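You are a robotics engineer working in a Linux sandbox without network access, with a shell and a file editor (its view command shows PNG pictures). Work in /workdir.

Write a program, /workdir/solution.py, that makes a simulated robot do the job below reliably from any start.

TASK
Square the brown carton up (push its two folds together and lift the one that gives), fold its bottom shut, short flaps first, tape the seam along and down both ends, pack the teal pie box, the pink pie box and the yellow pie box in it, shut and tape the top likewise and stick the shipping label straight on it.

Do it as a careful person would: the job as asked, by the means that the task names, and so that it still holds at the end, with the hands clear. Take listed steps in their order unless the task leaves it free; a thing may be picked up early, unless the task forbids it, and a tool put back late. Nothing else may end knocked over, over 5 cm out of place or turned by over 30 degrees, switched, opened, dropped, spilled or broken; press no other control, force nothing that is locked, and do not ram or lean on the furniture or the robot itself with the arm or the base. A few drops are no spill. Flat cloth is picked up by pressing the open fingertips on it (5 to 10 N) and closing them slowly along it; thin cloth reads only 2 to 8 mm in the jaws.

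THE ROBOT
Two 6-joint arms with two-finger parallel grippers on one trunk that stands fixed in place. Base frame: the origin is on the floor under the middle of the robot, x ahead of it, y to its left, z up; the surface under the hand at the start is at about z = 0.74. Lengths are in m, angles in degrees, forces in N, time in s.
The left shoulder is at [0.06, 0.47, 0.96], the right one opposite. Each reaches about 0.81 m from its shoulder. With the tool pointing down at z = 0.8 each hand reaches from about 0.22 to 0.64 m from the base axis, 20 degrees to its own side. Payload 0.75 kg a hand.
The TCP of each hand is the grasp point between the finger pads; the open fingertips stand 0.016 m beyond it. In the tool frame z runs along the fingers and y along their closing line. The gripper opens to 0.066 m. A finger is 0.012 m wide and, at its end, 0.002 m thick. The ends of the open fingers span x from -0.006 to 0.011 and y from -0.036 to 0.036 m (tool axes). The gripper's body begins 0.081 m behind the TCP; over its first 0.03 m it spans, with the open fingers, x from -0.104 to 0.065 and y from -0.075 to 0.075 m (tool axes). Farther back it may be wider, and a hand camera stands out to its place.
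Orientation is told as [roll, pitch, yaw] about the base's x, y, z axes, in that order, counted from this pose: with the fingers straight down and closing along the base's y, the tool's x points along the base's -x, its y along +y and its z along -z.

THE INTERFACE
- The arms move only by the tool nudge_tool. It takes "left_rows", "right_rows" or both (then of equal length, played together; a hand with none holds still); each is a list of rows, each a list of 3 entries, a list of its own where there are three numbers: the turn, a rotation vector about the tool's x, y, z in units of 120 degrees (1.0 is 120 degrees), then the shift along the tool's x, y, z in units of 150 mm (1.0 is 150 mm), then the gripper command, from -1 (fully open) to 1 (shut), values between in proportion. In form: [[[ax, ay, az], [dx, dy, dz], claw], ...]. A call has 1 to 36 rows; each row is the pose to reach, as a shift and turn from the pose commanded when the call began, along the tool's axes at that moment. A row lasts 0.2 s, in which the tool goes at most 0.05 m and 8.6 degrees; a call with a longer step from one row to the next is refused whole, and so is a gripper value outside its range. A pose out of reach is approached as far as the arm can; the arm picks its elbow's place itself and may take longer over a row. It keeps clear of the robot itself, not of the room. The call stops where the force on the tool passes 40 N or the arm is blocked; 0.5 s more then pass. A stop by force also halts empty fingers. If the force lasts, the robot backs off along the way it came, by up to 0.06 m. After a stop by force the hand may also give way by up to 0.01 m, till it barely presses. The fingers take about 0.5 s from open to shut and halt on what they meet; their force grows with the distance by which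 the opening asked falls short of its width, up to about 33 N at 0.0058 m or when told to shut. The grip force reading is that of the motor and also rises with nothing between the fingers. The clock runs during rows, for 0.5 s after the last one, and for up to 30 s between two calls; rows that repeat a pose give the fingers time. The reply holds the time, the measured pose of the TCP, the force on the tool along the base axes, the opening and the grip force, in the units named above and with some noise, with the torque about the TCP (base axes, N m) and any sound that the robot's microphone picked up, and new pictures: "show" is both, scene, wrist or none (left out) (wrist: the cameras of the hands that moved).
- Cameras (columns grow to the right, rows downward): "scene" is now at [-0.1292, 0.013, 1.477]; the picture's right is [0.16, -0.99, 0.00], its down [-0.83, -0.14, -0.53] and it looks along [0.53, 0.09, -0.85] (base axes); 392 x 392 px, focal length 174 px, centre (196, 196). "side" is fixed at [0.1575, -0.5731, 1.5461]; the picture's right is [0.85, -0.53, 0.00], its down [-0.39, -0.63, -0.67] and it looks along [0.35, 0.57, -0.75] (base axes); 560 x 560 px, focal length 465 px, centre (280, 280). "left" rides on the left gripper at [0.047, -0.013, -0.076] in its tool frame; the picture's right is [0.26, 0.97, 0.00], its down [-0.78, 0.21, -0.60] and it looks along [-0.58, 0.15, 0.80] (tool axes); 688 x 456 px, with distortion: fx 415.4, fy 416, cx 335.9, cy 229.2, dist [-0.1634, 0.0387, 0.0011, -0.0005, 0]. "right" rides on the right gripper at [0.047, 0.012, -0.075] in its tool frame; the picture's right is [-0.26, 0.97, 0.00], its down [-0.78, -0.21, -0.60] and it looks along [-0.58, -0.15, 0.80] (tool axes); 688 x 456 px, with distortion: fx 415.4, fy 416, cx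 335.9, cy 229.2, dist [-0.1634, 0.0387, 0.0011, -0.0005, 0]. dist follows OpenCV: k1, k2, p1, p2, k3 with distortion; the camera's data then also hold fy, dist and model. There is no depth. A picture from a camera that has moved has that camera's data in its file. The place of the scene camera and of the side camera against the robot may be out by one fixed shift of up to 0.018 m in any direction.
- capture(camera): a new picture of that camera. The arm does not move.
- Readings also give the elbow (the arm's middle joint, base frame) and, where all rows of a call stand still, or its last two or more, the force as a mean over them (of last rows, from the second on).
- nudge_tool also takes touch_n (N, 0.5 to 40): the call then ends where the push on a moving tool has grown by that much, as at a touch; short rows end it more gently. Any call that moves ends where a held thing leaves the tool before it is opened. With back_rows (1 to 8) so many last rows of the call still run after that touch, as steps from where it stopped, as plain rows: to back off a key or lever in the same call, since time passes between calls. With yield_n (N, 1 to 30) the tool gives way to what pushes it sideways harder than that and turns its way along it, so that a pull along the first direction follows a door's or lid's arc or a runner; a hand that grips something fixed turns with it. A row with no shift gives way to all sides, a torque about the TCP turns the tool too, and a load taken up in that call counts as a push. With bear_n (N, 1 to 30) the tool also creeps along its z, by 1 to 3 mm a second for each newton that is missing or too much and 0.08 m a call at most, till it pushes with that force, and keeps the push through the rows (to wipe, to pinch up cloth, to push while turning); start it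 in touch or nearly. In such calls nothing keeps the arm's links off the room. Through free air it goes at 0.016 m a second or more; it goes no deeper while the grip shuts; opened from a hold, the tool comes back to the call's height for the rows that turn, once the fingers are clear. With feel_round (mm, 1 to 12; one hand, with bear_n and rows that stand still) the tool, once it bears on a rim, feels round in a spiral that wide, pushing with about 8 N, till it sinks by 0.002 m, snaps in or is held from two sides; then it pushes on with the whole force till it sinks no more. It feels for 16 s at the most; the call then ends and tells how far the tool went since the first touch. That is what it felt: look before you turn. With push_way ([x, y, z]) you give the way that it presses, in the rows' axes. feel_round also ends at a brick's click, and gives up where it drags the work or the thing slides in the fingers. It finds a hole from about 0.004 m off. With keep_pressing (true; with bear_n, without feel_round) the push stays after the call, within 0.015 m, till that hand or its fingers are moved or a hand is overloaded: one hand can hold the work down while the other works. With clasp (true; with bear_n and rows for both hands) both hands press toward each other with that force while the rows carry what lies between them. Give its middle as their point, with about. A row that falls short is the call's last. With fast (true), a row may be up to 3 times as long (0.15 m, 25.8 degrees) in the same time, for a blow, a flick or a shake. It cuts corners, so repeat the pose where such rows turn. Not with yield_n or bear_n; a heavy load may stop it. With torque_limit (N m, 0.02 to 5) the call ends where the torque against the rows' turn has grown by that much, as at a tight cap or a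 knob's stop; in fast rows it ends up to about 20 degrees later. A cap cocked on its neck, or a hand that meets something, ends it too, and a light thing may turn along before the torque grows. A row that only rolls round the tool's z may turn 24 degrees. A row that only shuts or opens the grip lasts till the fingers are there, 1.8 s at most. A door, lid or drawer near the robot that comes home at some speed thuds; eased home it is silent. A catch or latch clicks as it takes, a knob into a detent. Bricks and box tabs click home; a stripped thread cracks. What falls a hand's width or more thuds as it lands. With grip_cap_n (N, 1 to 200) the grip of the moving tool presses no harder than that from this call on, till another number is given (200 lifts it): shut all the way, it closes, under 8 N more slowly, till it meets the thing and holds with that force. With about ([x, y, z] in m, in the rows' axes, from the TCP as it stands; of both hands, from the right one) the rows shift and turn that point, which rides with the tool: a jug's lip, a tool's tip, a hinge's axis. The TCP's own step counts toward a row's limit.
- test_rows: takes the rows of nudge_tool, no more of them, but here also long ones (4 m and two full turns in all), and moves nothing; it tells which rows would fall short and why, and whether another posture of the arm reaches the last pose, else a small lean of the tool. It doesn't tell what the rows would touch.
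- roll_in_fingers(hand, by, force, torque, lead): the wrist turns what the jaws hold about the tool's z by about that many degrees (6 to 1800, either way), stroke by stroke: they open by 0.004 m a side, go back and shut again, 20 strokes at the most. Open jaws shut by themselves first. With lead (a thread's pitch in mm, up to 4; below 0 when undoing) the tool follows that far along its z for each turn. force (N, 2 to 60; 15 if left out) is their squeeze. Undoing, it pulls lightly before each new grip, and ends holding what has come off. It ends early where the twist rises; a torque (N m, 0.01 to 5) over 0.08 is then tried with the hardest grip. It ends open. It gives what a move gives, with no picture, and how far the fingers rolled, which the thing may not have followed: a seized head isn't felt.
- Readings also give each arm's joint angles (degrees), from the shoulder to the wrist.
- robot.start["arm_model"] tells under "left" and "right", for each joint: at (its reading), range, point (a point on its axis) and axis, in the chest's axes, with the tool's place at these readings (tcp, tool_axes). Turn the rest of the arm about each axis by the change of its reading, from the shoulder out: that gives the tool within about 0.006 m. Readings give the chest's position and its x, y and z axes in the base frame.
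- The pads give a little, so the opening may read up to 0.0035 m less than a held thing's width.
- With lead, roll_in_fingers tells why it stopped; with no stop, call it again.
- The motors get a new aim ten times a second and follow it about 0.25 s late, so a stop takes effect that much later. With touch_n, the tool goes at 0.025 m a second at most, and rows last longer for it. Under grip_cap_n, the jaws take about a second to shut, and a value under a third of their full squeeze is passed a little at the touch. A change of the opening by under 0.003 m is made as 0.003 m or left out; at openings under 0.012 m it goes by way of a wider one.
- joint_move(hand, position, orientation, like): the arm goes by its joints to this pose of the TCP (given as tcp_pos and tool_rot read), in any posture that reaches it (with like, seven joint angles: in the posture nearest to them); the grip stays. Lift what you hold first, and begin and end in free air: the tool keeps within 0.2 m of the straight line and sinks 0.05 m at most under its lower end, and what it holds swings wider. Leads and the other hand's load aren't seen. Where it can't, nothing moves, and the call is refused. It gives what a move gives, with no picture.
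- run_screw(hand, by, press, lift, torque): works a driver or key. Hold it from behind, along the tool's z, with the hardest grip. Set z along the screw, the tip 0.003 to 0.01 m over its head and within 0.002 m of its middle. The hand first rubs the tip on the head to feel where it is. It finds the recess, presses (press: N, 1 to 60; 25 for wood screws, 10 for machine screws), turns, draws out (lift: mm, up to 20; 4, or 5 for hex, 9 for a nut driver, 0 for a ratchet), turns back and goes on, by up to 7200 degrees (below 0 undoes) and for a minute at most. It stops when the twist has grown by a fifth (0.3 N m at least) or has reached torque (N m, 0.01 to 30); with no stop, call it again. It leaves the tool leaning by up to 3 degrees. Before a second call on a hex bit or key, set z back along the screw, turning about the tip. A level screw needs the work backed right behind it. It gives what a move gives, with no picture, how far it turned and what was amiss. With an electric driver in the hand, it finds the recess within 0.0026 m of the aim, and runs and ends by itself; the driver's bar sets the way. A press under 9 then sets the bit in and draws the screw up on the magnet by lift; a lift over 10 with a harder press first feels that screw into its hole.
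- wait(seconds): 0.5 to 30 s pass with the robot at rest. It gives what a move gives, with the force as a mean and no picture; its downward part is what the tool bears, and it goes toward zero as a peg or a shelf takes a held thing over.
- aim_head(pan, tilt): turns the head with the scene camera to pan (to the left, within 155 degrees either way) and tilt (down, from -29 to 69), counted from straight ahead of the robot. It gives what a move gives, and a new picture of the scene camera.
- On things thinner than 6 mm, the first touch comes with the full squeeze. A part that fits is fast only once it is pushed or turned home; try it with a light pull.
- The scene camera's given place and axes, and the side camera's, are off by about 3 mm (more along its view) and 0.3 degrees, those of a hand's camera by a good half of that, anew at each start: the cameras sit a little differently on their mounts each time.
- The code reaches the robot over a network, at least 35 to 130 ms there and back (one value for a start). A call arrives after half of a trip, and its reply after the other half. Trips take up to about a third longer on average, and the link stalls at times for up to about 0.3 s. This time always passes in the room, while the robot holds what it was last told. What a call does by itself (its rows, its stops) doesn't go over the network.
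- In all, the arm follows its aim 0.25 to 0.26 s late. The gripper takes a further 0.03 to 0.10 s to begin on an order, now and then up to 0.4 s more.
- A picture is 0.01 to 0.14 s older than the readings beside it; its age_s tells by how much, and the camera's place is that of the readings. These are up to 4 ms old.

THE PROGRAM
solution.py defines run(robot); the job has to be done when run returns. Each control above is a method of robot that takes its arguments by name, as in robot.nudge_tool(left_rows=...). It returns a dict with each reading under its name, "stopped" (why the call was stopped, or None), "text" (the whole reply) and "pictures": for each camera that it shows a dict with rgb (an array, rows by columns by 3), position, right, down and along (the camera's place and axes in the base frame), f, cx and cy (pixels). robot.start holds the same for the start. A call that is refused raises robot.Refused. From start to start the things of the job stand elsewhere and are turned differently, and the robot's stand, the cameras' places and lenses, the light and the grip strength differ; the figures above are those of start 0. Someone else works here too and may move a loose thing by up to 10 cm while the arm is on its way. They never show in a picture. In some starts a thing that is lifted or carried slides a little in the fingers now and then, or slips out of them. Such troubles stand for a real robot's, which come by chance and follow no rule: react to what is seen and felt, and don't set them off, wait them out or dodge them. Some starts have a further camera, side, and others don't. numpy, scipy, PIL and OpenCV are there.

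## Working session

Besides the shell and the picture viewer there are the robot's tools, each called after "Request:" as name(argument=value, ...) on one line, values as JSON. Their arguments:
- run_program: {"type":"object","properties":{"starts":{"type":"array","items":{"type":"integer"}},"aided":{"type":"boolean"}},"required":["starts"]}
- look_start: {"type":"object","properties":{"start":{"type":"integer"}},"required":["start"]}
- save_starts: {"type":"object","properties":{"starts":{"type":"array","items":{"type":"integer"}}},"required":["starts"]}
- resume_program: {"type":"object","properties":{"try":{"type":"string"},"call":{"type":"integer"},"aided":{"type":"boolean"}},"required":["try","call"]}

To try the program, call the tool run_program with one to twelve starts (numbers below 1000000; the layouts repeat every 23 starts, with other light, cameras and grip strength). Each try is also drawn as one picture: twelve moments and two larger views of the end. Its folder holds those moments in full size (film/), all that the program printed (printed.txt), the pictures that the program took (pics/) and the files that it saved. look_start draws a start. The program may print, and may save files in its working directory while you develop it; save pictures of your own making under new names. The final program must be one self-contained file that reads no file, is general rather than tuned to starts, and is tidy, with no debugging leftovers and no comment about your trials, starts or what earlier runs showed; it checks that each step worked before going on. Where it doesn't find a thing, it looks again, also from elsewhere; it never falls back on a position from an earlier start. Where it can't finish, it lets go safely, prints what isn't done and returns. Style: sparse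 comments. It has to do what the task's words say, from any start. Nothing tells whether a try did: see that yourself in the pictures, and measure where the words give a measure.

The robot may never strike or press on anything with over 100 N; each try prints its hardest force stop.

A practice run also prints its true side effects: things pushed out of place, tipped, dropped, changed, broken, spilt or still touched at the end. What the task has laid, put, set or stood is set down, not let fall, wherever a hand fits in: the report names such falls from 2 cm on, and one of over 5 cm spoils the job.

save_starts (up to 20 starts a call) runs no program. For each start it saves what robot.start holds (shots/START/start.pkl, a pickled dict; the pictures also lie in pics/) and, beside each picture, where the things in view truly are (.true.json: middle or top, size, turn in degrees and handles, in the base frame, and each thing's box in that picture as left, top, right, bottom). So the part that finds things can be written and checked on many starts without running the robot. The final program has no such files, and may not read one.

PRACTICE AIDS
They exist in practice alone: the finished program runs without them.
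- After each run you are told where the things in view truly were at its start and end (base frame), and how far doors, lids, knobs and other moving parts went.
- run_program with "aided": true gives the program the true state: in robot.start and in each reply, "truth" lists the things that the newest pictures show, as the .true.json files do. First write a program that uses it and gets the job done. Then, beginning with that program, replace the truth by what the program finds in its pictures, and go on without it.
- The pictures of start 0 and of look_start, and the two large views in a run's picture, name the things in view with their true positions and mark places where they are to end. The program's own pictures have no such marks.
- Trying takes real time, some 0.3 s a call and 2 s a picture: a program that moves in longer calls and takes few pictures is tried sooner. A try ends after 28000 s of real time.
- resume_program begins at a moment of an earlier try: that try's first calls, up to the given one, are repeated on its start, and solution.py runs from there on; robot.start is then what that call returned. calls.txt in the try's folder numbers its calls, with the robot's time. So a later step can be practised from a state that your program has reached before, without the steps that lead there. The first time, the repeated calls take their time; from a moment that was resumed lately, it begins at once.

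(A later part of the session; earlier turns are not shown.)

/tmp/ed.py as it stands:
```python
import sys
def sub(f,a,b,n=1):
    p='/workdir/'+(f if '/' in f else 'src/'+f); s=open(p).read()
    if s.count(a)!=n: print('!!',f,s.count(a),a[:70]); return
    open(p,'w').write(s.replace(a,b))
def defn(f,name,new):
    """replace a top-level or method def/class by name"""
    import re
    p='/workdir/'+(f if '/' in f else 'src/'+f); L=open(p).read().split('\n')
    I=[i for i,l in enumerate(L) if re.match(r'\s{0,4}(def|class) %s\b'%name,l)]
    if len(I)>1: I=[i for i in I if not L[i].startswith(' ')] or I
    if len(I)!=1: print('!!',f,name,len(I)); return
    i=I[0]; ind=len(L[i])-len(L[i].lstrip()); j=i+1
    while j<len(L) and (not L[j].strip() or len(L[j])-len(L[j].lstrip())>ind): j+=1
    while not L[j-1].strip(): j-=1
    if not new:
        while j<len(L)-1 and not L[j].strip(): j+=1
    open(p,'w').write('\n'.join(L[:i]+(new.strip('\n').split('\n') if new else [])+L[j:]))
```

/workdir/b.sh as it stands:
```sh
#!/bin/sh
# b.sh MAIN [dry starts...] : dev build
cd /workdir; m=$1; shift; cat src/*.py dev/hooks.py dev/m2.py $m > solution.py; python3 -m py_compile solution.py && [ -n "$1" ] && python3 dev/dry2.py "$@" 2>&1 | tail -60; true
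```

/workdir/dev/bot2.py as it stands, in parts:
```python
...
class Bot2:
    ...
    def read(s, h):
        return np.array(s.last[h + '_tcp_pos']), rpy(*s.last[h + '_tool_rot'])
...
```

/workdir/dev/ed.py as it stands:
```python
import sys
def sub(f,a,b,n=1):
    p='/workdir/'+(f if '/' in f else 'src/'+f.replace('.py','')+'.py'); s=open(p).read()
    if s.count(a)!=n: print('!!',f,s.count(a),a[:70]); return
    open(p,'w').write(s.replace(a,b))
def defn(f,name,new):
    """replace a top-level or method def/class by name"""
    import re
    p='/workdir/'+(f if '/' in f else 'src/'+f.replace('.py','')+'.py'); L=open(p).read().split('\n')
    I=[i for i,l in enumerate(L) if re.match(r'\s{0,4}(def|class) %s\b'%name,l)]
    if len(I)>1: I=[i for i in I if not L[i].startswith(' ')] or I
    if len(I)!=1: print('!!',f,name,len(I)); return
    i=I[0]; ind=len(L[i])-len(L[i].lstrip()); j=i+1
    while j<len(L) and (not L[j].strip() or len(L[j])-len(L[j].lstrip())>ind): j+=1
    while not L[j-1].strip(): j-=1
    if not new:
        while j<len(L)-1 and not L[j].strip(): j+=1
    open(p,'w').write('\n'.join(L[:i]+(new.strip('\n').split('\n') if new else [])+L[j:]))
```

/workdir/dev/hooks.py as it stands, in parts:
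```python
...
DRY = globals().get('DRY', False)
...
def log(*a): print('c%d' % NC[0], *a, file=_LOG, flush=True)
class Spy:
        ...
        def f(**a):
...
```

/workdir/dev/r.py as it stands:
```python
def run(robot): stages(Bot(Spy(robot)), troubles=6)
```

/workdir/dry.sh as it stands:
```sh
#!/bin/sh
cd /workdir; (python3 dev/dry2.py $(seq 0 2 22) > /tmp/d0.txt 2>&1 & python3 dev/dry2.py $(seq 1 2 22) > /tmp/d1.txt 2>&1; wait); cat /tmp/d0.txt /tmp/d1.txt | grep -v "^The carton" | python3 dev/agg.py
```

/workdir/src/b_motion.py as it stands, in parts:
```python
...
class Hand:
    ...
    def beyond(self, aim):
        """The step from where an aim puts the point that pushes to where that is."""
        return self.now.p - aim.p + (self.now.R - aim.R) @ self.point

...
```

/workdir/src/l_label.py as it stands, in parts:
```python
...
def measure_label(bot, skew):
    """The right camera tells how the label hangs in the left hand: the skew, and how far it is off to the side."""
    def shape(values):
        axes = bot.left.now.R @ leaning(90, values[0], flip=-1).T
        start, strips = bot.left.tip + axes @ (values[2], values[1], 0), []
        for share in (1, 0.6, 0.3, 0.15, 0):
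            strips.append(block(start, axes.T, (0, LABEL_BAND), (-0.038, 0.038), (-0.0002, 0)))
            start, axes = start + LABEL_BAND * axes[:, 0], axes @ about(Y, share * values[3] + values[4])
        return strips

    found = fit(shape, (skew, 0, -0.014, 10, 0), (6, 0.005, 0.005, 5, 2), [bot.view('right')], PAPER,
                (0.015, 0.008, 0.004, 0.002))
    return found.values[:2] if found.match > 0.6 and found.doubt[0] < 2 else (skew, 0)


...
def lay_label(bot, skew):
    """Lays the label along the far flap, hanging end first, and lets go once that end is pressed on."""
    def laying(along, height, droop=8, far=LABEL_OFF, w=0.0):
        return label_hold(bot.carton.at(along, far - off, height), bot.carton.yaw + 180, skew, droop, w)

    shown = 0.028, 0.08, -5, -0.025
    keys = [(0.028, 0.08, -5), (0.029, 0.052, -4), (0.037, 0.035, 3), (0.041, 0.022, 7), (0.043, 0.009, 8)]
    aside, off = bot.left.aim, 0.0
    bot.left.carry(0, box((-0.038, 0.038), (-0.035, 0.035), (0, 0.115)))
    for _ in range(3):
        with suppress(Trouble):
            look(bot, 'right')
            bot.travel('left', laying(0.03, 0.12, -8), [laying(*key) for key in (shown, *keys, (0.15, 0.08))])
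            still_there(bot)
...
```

View /tmp/m.png

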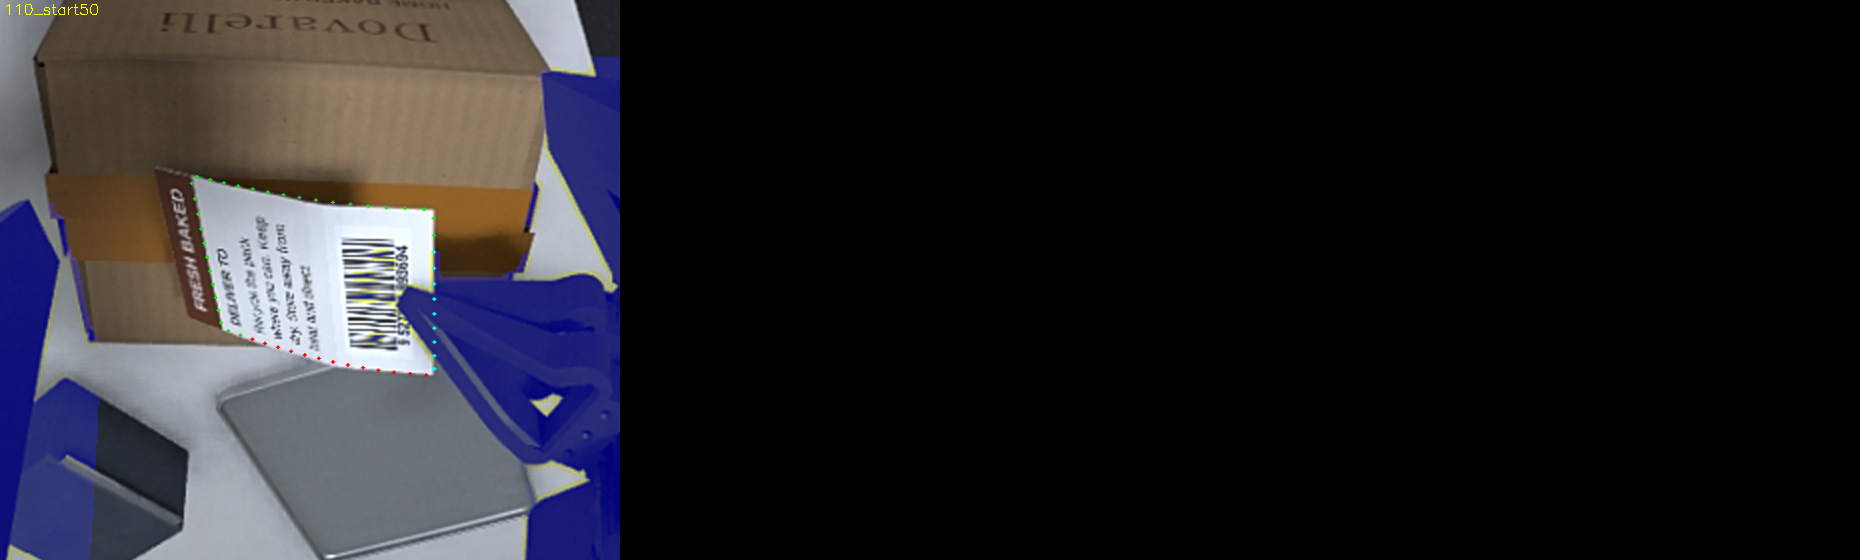

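```bash
cd /workdir && export OMP_NUM_THREADS=1 && cat > /tmp/e8.py <<'EOF'
exec(open('/workdir/dev/ed.py').read())
sub('l_label','shown = 0.028, 0.08, -5, -0.025','shown = 0.024, 0.078, -5, -0.045')
sub('l_label','(1, 0.6, 0.3, 0.15, 0)','(0, 1, 0.5, 0.25, 0)')
sub('l_label','(skew, 0, -0.014, 10, 0)','(skew, 0, -0.016, 10, 0)')
sub('l_label','found.match > 0.6 and','found.match > 0.5 and')
EOF
python3 /tmp/e8.py; cat >> dev/hooks.py <<'EOF'
_crease = crease
def crease(bot, aims, angles):
    _fo = bot.follow
    def follow(*a, **k):
        _fo(*a, **k); DRY or log('LAG %.0f' % (1e3 * (bot.left.beyond(bot.left.aim) - bot.right.beyond(bot.right.aim)) @ bot.carton.a))
    bot.follow = follow
    try: _crease(bot, aims, angles)
    finally: del bot.follow
_mlab = measure_label
def measure_label(bot, skew):
    r = _mlab(bot, skew); f = LASTFIT[0]; DRY or log('HANG', skew, '%.1f %.0f m%.2f' % (r[0], r[1] * 1e3, f.match)); return r
EOF
./b.sh dev/r.py; ./dry.sh | grep -i "lab\|short\|crease\|NOTE\|TROUB" | cut -c1-260; grep -c "^The carton" /tmp/d0.txt /tmp/d1.txt
```

```text
crease:1628 lelbow n2 13:29 2:32
take_labe:2435 l:feeder n23 4:-7 0:-6 2:-6 6:-6
take_labe:2437 l:feeder n23 0:-2 2:-2 4:-2 6:-2
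take_labe:2438 l:feeder n2 4:3 14:4
T/press_lab:2465 relbow n23 0:32 2:32 4:32 6:32
/tmp/d0.txt:12
/tmp/d1.txt:11
```

Request:
run_program(starts=[118,119,107,120,121,122], aided=true)

```text
start 118: the program ran to its end; ended at 1213 s after 726 calls; force stops 0; side effects: none; picture: runs/111_start118/film.png
truly, at the start (base frame, m): brown carton middle [0.476, -0.087, 0.742], turned -95.0 degrees; pie box middle [0.41, 0.128, 0.762], turned -12.0 degrees; brown carton inside top [0.432, -0.083, 0.818], turned -95.0 degrees; pie box middle [0.426, 0.206, 0.762], turned -12.0 degrees; pie box middle [0.443, 0.284, 0.762], turned -12.0 degrees; shipping label middle [0.652, 0.129, 0.815], turned -71.0 degrees; brown carton front bottom flap middle [0.388, -0.079, 0.742], turned to 0.0 degrees (shut 90.0, open 0.0); brown carton left bottom flap middle [0.394, -0.05, 0.748], turned to 0.0 degrees (shut 90.0, open 0.0); brown carton back bottom flap middle [0.376, -0.229, 0.751], turned to 0.0 degrees (shut 90.0, open 0.0); brown carton right bottom flap middle [0.377, -0.259, 0.744], turned to -0.0 degrees (shut 90.0, open 0.0); brown carton left wall middle [0.479, -0.057, 0.748], turned to 2.0 degrees (shut 90.0, open 0.0); brown carton back wall middle [0.464, -0.236, 0.751], turned to 178.0 degrees (shut 90.0, open 0.0); order tray middle [0.426, 0.206, 0.745], turned -102.0 degrees; brown carton right wall middle [0.462, -0.266, 0.744], turned to 2.0 degrees (shut 90.0, open 0.0); brown carton left top flap middle [0.563, -0.063, 0.748], turned to 0.0 degrees (shut 90.0, open 0.0); brown carton front top flap middle [0.565, -0.094, 0.742], turned to 0.0 degrees (shut 90.0, open 0.0)
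truly, at the end (base frame, m): brown carton middle [0.358, -0.175, 0.792], turned 148.0 degrees; pie box middle [0.457, -0.15, 0.765], turned -125.0 degrees; brown carton inside top [0.398, -0.109, 0.748], turned 148.0 degrees; pie box middle [0.329, -0.069, 0.765], turned -118.0 degrees; pie box middle [0.394, -0.11, 0.762], turned -121.0 degrees; shipping label middle [0.415, -0.075, 0.845], turned -121.0 degrees; red tape gun middle [0.549, -0.5, 0.773], turned -12.0 degrees; brown carton front top flap middle [0.378, -0.142, 0.843], turned to 90.2 degrees (shut 90.0, open 0.0); tool tray middle [0.55, -0.493, 0.745], turned -99.0 degrees; brown carton left top flap middle [0.453, -0.145, 0.839], turned to 90.0 degrees (shut 90.0, open 0.0); order tray middle [0.426, 0.206, 0.745], turned -102.0 degrees; brown carton left wall middle [0.487, -0.163, 0.792], turned to 87.4 degrees (shut 90.0, open 0.0); brown carton back top flap middle [0.413, -0.073, 0.843], turned to 90.3 degrees (shut 90.0, open 0.0); brown carton right top flap middle [0.338, -0.07, 0.839], turned to 90.0 degrees (shut 90.0, open 0.0)
truly, parts that move: brown carton front bottom flap turns from 90 (shut) to 0 (open) degrees: 0 at the start, -1.7 to 90.3 on the way, 90 at the end; brown carton left bottom flap turns from 90 (shut) to 0 (open) degrees: 0 at the start, 0 to 123.6 on the way, 89.7 at the end; brown carton back bottom flap turns from 90 (shut) to 0 (open) degrees: 0 at the start, -4.5 to 90.3 on the way, 90 at the end; brown carton right bottom flap turns from 90 (shut) to 0 (open) degrees: -0 at the start, -0 to 103.9 on the way, 89.7 at the end; brown carton left wall turns from 90 (shut) to 0 (open) degrees: 2 at the start, 2 to 123.7 on the way, 87.4 at the end; brown carton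 back wall turns from 90 (shut) to 0 (open) degrees: 178 at the start, 56.3 to 178 on the way, 92.6 at the end; brown carton right wall turns from 90 (shut) to 0 (open) degrees: 2 at the start, 2 to 123.7 on the way, 87.4 at the end; brown carton left top flap turns from 90 (shut) to 0 (open) degrees: 0 at the start, 0 to 123.8 on the way, 90 at the end
The carton is packed, taped and labelled.

start 119: the program ran to its end; ended at 1373 s after 807 calls; force stops 0; side effects: none; picture: runs/111_start119/film.png
truly, at the start (base frame, m): brown carton middle [0.461, -0.075, 0.742], turned -87.0 degrees; pie box middle [0.454, 0.265, 0.762], turned 175.0 degrees; brown carton inside top [0.417, -0.078, 0.818], turned -87.0 degrees; pie box middle [0.447, 0.185, 0.762], turned 175.0 degrees; pie box middle [0.441, 0.106, 0.762], turned 175.0 degrees; shipping label middle [0.625, 0.059, 0.815], turned -72.0 degrees; brown carton left bottom flap middle [0.375, -0.05, 0.748], turned to 0.0 degrees (shut 90.0, open 0.0); brown carton front bottom flap middle [0.373, -0.081, 0.742], turned to 0.0 degrees (shut 90.0, open 0.0); order tray middle [0.447, 0.185, 0.745], turned 85.0 degrees; brown carton left wall middle [0.459, -0.045, 0.748], turned to 2.0 degrees (shut 90.0, open 0.0); brown carton back bottom flap middle [0.381, -0.23, 0.751], turned to 0.0 degrees (shut 90.0, open 0.0); brown carton right bottom flap middle [0.387, -0.26, 0.744], turned to -0.0 degrees (shut 90.0, open 0.0); brown carton back wall middle [0.47, -0.225, 0.751], turned to 178.0 degrees (shut 90.0, open 0.0); brown carton left top flap middle [0.544, -0.04, 0.748], turned to 0.0 degrees (shut 90.0, open 0.0); brown carton front top flap middle [0.55, -0.07, 0.742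], turned to 0.0 degrees (shut 90.0, open 0.0); brown carton right wall middle [0.472, -0.255, 0.744], turned to 2.0 degrees (shut 90.0, open 0.0)
truly, at the end (base frame, m): brown carton middle [0.353, -0.188, 0.792], turned 149.0 degrees; shipping label middle [0.403, -0.086, 0.845], turned -121.0 degrees; red tape gun middle [0.452, -0.513, 0.773], turned -22.0 degrees; tool tray middle [0.456, -0.512, 0.745], turned -110.0 degrees; brown carton front top flap middle [0.373, -0.155, 0.843], turned to 90.2 degrees (shut 90.0, open 0.0); brown carton left top flap middle [0.448, -0.157, 0.839], turned to 90.0 degrees (shut 90.0, open 0.0); brown carton left wall middle [0.481, -0.175, 0.792], turned to 87.4 degrees (shut 90.0, open 0.0); order tray middle [0.447, 0.185, 0.745], turned 85.0 degrees; brown carton back top flap middle [0.407, -0.085, 0.843], turned to 90.3 degrees (shut 90.0, open 0.0); brown carton right top flap middle [0.332, -0.083, 0.839], turned to 90.0 degrees (shut 90.0, open 0.0)
truly, parts that move: brown carton left bottom flap turns from 90 (shut) to 0 (open) degrees: 0 at the start, 0 to 125.2 on the way, 89.7 at the end; brown carton front bottom flap turns from 90 (shut) to 0 (open) degrees: 0 at the start, -3.8 to 90.3 on the way, 90 at the end; brown carton left wall turns from 90 (shut) to 0 (open) degrees: 2 at the start, 2 to 126.6 on the way, 87.4 at the end; brown carton back bottom flap turns from 90 (shut) to 0 (open) degrees: 0 at the start, -2.4 to 90.3 on the way, 90 at the end; brown carton right bottom flap turns from 90 (shut) to 0 (open) degrees: -0 at the start, -0.2 to 109.4 on the way, 89.7 at the end; brown carton back wall turns from 90 (shut) to 0 (open) degrees: 178 at the start, 53.4 to 178 on the way, 92.6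 at the end; brown carton left top flap turns from 90 (shut) to 0 (open) degrees: 0 at the start, 0 to 127.6 on the way, 90 at the end; brown carton front top flap turns from 90 (shut) to 0 (open) degrees: 0 at the start, -50.2 to 90.3 on the way, 90.2 at the end
Trouble: a move was stopped: stopped in row 4 (right hand): the held thing left the tool; the commanded pose is now the measured one.
The carton is packed, taped and labelled.

start 107: the program ran to its end; ended at 1308 s after 789 calls; force stops 0; side effects: none; picture: runs/111_start107/film.png
truly, at the start (base frame, m): brown carton middle [0.394, -0.13, 0.742], turned -44.0 degrees; pie box middle [0.454, 0.217, 0.762], turned 93.0 degrees; brown carton inside top [0.363, -0.162, 0.818], turned -44.0 degrees; pie box middle [0.375, 0.213, 0.762], turned 93.0 degrees; pie box middle [0.295, 0.208, 0.762], turned 93.0 degrees; shipping label middle [0.557, 0.175, 0.815], turned -90.0 degrees; brown carton left wall middle [0.373, -0.109, 0.748], turned to 2.0 degrees (shut 90.0, open 0.0); order tray middle [0.375, 0.213, 0.745], turned 3.0 degrees; brown carton left bottom flap middle [0.314, -0.17, 0.748], turned to 0.0 degrees (shut 90.0, open 0.0); label feeder middle [0.583, 0.175, 0.777], turned -90.0 degrees; brown carton left top flap middle [0.432, -0.048, 0.748], turned to 0.0 degrees (shut 90.0, open 0.0); brown carton front bottom flap middle [0.333, -0.194, 0.742], turned to 0.0 degrees (shut 90.0, open 0.0); brown carton front top flap middle [0.456, -0.067, 0.742], turned to 0.0 degrees (shut 90.0, open 0.0); brown carton back wall middle [0.502, -0.235, 0.751], turned to 178.0 degrees (shut 90.0, open 0.0); brown carton back bottom flap middle [0.44, -0.298, 0.751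], turned to 0.0 degrees (shut 90.0, open 0.0); brown carton back top flap middle [0.564, -0.171, 0.751], turned to 0.0 degrees (shut 90.0, open 0.0)
truly, at the end (base frame, m): brown carton middle [0.377, -0.191, 0.792], turned 152.0 degrees; pie box middle [0.477, -0.159, 0.765], turned 59.0 degrees; brown carton inside top [0.413, -0.124, 0.748], turned 152.0 degrees; pie box middle [0.342, -0.087, 0.765], turned 66.0 degrees; pie box middle [0.408, -0.124, 0.762], turned 62.0 degrees; shipping label middle [0.427, -0.088, 0.845], turned -118.0 degrees; red tape gun middle [0.452, -0.566, 0.773], turned -4.0 degrees; tool tray middle [0.434, -0.567, 0.745], turned -93.0 degrees; brown carton front top flap middle [0.395, -0.158, 0.843], turned to 90.2 degrees (shut 90.0, open 0.0); brown carton left top flap middle [0.47, -0.156, 0.839], turned to 90.0 degrees (shut 90.0, open 0.0); order tray middle [0.375, 0.213, 0.745], turned 3.0 degrees; brown carton left wall middle [0.505, -0.173, 0.792], turned to 87.6 degrees (shut 90.0, open 0.0); brown carton right top flap middle [0.351, -0.089, 0.839], turned to 90.0 degrees (shut 90.0, open 0.0); brown carton back top flap middle [0.426, -0.087, 0.843], turned to 90.3 degrees (shut 90.0, open 0.0); brown carton front bottom flap middle [0.395, -0.158, 0.742], turned to 90.0 degrees (shut 90.0, open 0.0)
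truly, parts that move: brown carton left wall turns from 90 (shut) to 0 (open) degrees: 2 at the start, 2 to 124.5 on the way, 87.6 at the end; brown carton left bottom flap turns from 90 (shut) to 0 (open) degrees: 0 at the start, 0 to 126.5 on the way, 89.7 at the end; brown carton left top flap turns from 90 (shut) to 0 (open) degrees: 0 at the start, 0 to 125.2 on the way, 90 at the end; brown carton front bottom flap turns from 90 (shut) to 0 (open) degrees: 0 at the start, -1.6 to 90.3 on the way, 90 at the end; brown carton front top flap turns from 90 (shut) to 0 (open) degrees: 0 at the start, -49.6 to 90.3 on the way, 90.2 at the end; brown carton back wall turns from 90 (shut) to 0 (open) degrees: 178 at the start, 55.5 to 178 on the way, 92.4 at the end; brown carton back bottom flap turns from 90 (shut) to 0 (open) degrees: 0 at the start, -4.5 to 90.3 on the way, 90 at the end; brown carton back top flap turns from 90 (shut) to 0 (open) degrees: 0 at the start, -1 to 90.3 on the way, 90.3 at the end
The carton is packed, taped and labelled.

start 120: the program ran to its end; ended at 1324 s after 772 calls; force stops 0; side effects: none; picture: runs/111_start120/film.png
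truly, at the start (base frame, m): brown carton middle [0.471, -0.101, 0.742], turned -105.0 degrees; pie box middle [0.438, 0.197, 0.762], turned 1.0 degrees; brown carton inside top [0.427, -0.089, 0.818], turned -105.0 degrees; pie box middle [0.436, 0.277, 0.762], turned 1.0 degrees; pie box middle [0.435, 0.357, 0.762], turned 1.0 degrees; shipping label middle [0.654, 0.136, 0.815], turned -79.0 degrees; brown carton left bottom flap middle [0.396, -0.05, 0.748], turned to 0.0 degrees (shut 90.0, open 0.0); brown carton front bottom flap middle [0.385, -0.078, 0.742], turned to 0.0 degrees (shut 90.0, open 0.0); brown carton back bottom flap middle [0.346, -0.223, 0.751], turned to 0.0 degrees (shut 90.0, open 0.0); brown carton left wall middle [0.478, -0.072, 0.748], turned to 2.0 degrees (shut 90.0, open 0.0); brown carton back wall middle [0.432, -0.246, 0.751], turned to 178.0 degrees (shut 90.0, open 0.0); order tray middle [0.436, 0.277, 0.745], turned -89.0 degrees; brown carton left top flap middle [0.56, -0.093, 0.748], turned to 0.0 degrees (shut 90.0, open 0.0); brown carton front top flap middle [0.556, -0.124, 0.742], turned to 0.0 degrees (shut 90.0, open 0.0); brown carton back top flap middle [0.518, -0.268, 0.751], turned to 0.0 degrees (shut 90.0, open 0.0); label feeder middle [0.68, 0.141, 0.777], turned -79.0 degrees
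truly, at the end (base frame, m): brown carton middle [0.349, -0.179, 0.792], turned 149.0 degrees; pie box middle [0.442, -0.156, 0.765], turned 55.0 degrees; brown carton inside top [0.388, -0.113, 0.748], turned 149.0 degrees; pie box middle [0.318, -0.073, 0.765], turned 63.0 degrees; pie box middle [0.384, -0.108, 0.762], turned -121.0 degrees; shipping label middle [0.404, -0.079, 0.845], turned -121.0 degrees; red tape gun middle [0.519, -0.488, 0.773], turned -13.0 degrees; tool tray middle [0.52, -0.479, 0.745], turned -100.0 degrees; order tray middle [0.436, 0.277, 0.745], turned -89.0 degrees; brown carton front top flap middle [0.368, -0.146, 0.843], turned to 90.2 degrees (shut 90.0, open 0.0); brown carton left top flap middle [0.444, -0.149, 0.839], turned to 90.0 degrees (shut 90.0, open 0.0); brown carton left wall middle [0.477, -0.167, 0.792], turned to 87.4 degrees (shut 90.0, open 0.0); brown carton back top flap middle [0.403, -0.077, 0.843], turned to 90.3 degrees (shut 90.0, open 0.0); brown carton right top flap middle [0.328, -0.075, 0.839], turned to 90.0 degrees (shut 90.0, open 0.0)
truly, parts that move: brown carton left bottom flap turns from 90 (shut) to 0 (open) degrees: 0 at the start, 0 to 124.4 on the way, 89.7 at the end; brown carton front bottom flap turns from 90 (shut) to 0 (open) degrees: 0 at the start, -2.1 to 90.3 on the way, 90 at the end; brown carton back bottom flap turns from 90 (shut) to 0 (open) degrees: 0 at the start, -4.5 to 90.3 on the way, 90 at the end; brown carton left wall turns from 90 (shut) to 0 (open) degrees: 2 at the start, 2 to 123 on the way, 87.4 at the end; brown carton back wall turns from 90 (shut) to 0 (open) degrees: 178 at the start, 57 to 178 on the way, 92.6 at the end; brown carton left top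 flap turns from 90 (shut) to 0 (open) degrees: 0 at the start, 0 to 125.9 on the way, 90 at the end; brown carton front top flap turns from 90 (shut) to 0 (open) degrees: 0 at the start, -50.5 to 90.3 on the way, 90.2 at the end; brown carton back top flap turns from 90 (shut) to 0 (open) degrees: 0 at the start, -2.9 to 90.3 on the way, 90.3 at the end
Trouble: the carton has been moved.
The carton is packed, taped and labelled.

start 121: the program ran to its end; ended at 1754 s after 1018 calls; force stops 0; side effects: order carton back top is still touched; order carton front top is still touched; picture: runs/111_start121/film.png
truly, at the start (base frame, m): brown carton middle [0.451, -0.12, 0.742], turned -81.0 degrees; pie box middle [0.379, 0.225, 0.762], turned -95.0 degrees; brown carton inside top [0.407, -0.127, 0.818], turned -81.0 degrees; pie box middle [0.459, 0.218, 0.762], turned -95.0 degrees; pie box middle [0.538, 0.211, 0.762], turned -95.0 degrees; shipping label middle [0.663, 0.181, 0.815], turned -102.0 degrees; order tray middle [0.459, 0.218, 0.745], turned 175.0 degrees; brown carton left bottom flap middle [0.363, -0.103, 0.748], turned to 0.0 degrees (shut 90.0, open 0.0); brown carton front bottom flap middle [0.364, -0.134, 0.742], turned to 0.0 degrees (shut 90.0, open 0.0); brown carton left wall middle [0.447, -0.09, 0.748], turned to 2.0 degrees (shut 90.0, open 0.0); brown carton back bottom flap middle [0.387, -0.282, 0.751], turned to 0.0 degrees (shut 90.0, open 0.0); brown carton left top flap middle [0.53, -0.077, 0.748], turned to 0.0 degrees (shut 90.0, open 0.0); label feeder middle [0.689, 0.176, 0.777], turned -102.0 degrees; brown carton back wall middle [0.475, -0.268, 0.751], turned to 178.0 degrees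 (shut 90.0, open 0.0); brown carton front top flap middle [0.539, -0.106, 0.742], turned to 0.0 degrees (shut 90.0, open 0.0)
truly, at the end (base frame, m): brown carton middle [0.346, -0.188, 0.792], turned 148.0 degrees; shipping label middle [0.663, 0.181, 0.815], turned -102.0 degrees; brown carton right top flap middle [0.327, -0.083, 0.839], turned to 90.0 degrees (shut 90.0, open 0.0); brown carton back top flap middle [0.402, -0.087, 0.843], turned to 90.3 degrees (shut 90.0, open 0.0); brown carton front top flap middle [0.367, -0.155, 0.843], turned to 90.3 degrees (shut 90.0, open 0.0); brown carton right wall middle [0.294, -0.064, 0.792], turned to 87.4 degrees (shut 90.0, open 0.0); brown carton back wall middle [0.423, -0.054, 0.792], turned to 92.6 degrees (shut 90.0, open 0.0); brown carton left top flap middle [0.442, -0.159, 0.839], turned to 90.0 degrees (shut 90.0, open 0.0); brown carton back bottom flap middle [0.402, -0.087, 0.742], turned to 90.0 degrees (shut 90.0, open 0.0); brown carton left wall middle [0.475, -0.178, 0.792], turned to 87.4 degrees (shut 90.0, open 0.0); order tray middle [0.459, 0.218, 0.745], turned 175.0 degrees; red tape gun middle [0.534, -0.517, 0.773], turned -10.0 degrees; tool tray middle [0.533, -0.516, 0.745], turned -100.0 degrees
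truly, parts that move: brown carton left bottom flap turns from 90 (shut) to 0 (open) degrees: 0 at the start, 0 to 126 on the way, 89.7 at the end; brown carton front bottom flap turns from 90 (shut) to 0 (open) degrees: 0 at the start, -1.9 to 90.3 on the way, 90 at the end; brown carton left wall turns from 90 (shut) to 0 (open) degrees: 2 at the start, 2 to 125.1 on the way, 87.4 at the end; brown carton back bottom flap turns from 90 (shut) to 0 (open) degrees: 0 at the start, -3.1 to 90.3 on the way, 90 at the end; brown carton left top flap turns from 90 (shut) to 0 (open) degrees: 0 at the start, 0 to 125 on the way, 90 at the end; brown carton back wall turns from 90 (shut) to 0 (open) degrees: 178 at the start, 54.9 to 178 on the way, 92.6 at the end; brown carton front top flap turns from 90 (shut) to 0 (open) degrees: 0 at the start, -50.4 to 90.4 on the way, 90.3 at the end; brown carton back top flap turns from 90 (shut) to 0 (open) degrees: 0 at the start, -1.9 to 90.3 on the way, 90.3 at the end
Trouble: the carton has been moved.
Trouble: the tape is not complete.
Trouble: the tape is not complete.
Trouble: the tape is not complete.
Trouble: the tape is not complete.
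Trouble: the carton has been moved.

start 122: the program ran to its end; ended at 1170 s after 693 calls; force stops 0; side effects: none; picture: runs/111_start122/film.png
truly, at the start (base frame, m): brown carton middle [0.441, -0.059, 0.742], turned -82.0 degrees; pie box middle [0.406, 0.134, 0.762], turned -4.0 degrees; brown carton inside top [0.397, -0.065, 0.818], turned -82.0 degrees; pie box middle [0.412, 0.213, 0.762], turned -4.0 degrees; pie box middle [0.418, 0.293, 0.762], turned -4.0 degrees; shipping label middle [0.645, 0.194, 0.815], turned -70.0 degrees; brown carton left bottom flap middle [0.353, -0.041, 0.748], turned to 0.0 degrees (shut 90.0, open 0.0); brown carton front bottom flap middle [0.353, -0.072, 0.742], turned to 0.0 degrees (shut 90.0, open 0.0); order tray middle [0.412, 0.213, 0.745], turned -94.0 degrees; brown carton left wall middle [0.437, -0.029, 0.748], turned to 2.0 degrees (shut 90.0, open 0.0); brown carton back bottom flap middle [0.375, -0.22, 0.751], turned to 0.0 degrees (shut 90.0, open 0.0); brown carton back wall middle [0.463, -0.208, 0.751], turned to 178.0 degrees (shut 90.0, open 0.0); brown carton right bottom flap middle [0.383, -0.249, 0.744], turned to -0.0 degrees (shut 90.0, open 0.0); brown carton left top flap middle [0.521, -0.017, 0.748], turned to 0.0 degrees (shut 90.0, open 0.0); brown carton front top flap middle [0.529, -0.046, 0.742], turned to 0.0 degrees (shut 90.0, open 0.0); brown carton right wall middle [0.467, -0.238, 0.744], turned to 2.0 degrees (shut 90.0, open 0.0)
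truly, at the end (base frame, m): brown carton middle [0.354, -0.179, 0.792], turned 151.0 degrees; pie box middle [0.45, -0.153, 0.765], turned -122.0 degrees; brown carton inside top [0.391, -0.112, 0.748], turned 151.0 degrees; pie box middle [0.322, -0.079, 0.765], turned -115.0 degrees; pie box middle [0.386, -0.116, 0.762], turned -117.0 degrees; shipping label middle [0.404, -0.077, 0.845], turned -119.0 degrees; red tape gun middle [0.486, -0.508, 0.773], turned -21.0 degrees; tool tray middle [0.486, -0.502, 0.745], turned -110.0 degrees; brown carton front top flap middle [0.372, -0.146, 0.843], turned to 90.2 degrees (shut 90.0, open 0.0); brown carton left top flap middle [0.447, -0.144, 0.839], turned to 90.0 degrees (shut 90.0, open 0.0); order tray middle [0.412, 0.213, 0.745], turned -94.0 degrees; brown carton left wall middle [0.482, -0.161, 0.792], turned to 87.4 degrees (shut 90.0, open 0.0); brown carton right top flap middle [0.328, -0.076, 0.839], turned to 90.0 degrees (shut 90.0, open 0.0); brown carton back top flap middle [0.403, -0.075, 0.843], turned to 90.3 degrees (shut 90.0, open 0.0)
truly, parts that move: brown carton left bottom flap turns from 90 (shut) to 0 (open) degrees: 0 at the start, 0 to 122.2 on the way, 89.7 at the end; brown carton front bottom flap turns from 90 (shut) to 0 (open) degrees: 0 at the start, -4.8 to 90.3 on the way, 90 at the end; brown carton left wall turns from 90 (shut) to 0 (open) degrees: 2 at the start, 2 to 125.7 on the way, 87.4 at the end; brown carton back bottom flap turns from 90 (shut) to 0 (open) degrees: 0 at the start, -2.9 to 90.3 on the way, 90 at the end; brown carton back wall turns from 90 (shut) to 0 (open) degrees: 178 at the start, 54.3 to 178 on the way, 92.6 at the end; brown carton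 right bottom flap turns from 90 (shut) to 0 (open) degrees: -0 at the start, -0 to 106.4 on the way, 89.7 at the end; brown carton left top flap turns from 90 (shut) to 0 (open) degrees: 0 at the start, 0 to 125.7 on the way, 90 at the end; brown carton front top flap turns from 90 (shut) to 0 (open) degrees: 0 at the start, -50.6 to 90.3 on the way, 90.2 at the end
The carton is packed, taped and labelled.
```

```bash
cd /workdir && ls runs | tail -20 && ls runs/111_start121 && cat lg.sh && wc -l runs/111_start121/log.txt
```

```text
102_start113
103_start114
103_start115
103_start116
103_start117
103_start118
103_start119
104_start118
105_start118
106_start3
107_start119
108_start119
109_start50
110_start50
111_start107
111_start118
111_start119
111_start120
111_start121
111_start122
bottom_shorts.state
bring_to_work.state
calibrate.state
calls.txt
film
film.png
find_things.state
log.txt
moves.txt
open_for_packing.state
pack_pies.state
pics
printed.txt
ready_top.state
shut_tape.state
solution.py
square_up.state
top_shorts.state
turn_back.state
turn_over.state
v
#!/bin/sh
# lg.sh RUN[_startS] [regex] [tail] [width]
case $1 in *_*) D=/workdir/runs/$1;; *) D=$(ls -d /workdir/runs/$1*);; esac
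for d in $D; do echo "== ${d##*/}"; grep -E "${2:-.}" $d/log.txt | grep -v -E "^c[0-9]+ +(fit|KEEP|misfit 0.0)" | sed 's/  */ /g; s/\[ /[/g; s/ 1.00$//; s/ | exp[^|]*|/ |/; s/ -\?0\.[0-9][0-9] / 0 /g; s/ -\?0\.[0-9][0-9] / 0 /g; s/stopped in row/row/; s/; the commanded.*now[a-z ]*//' | tail -${3:-30} | cut -c1-${4:-170}; done
213 runs/111_start121/log.txt
```

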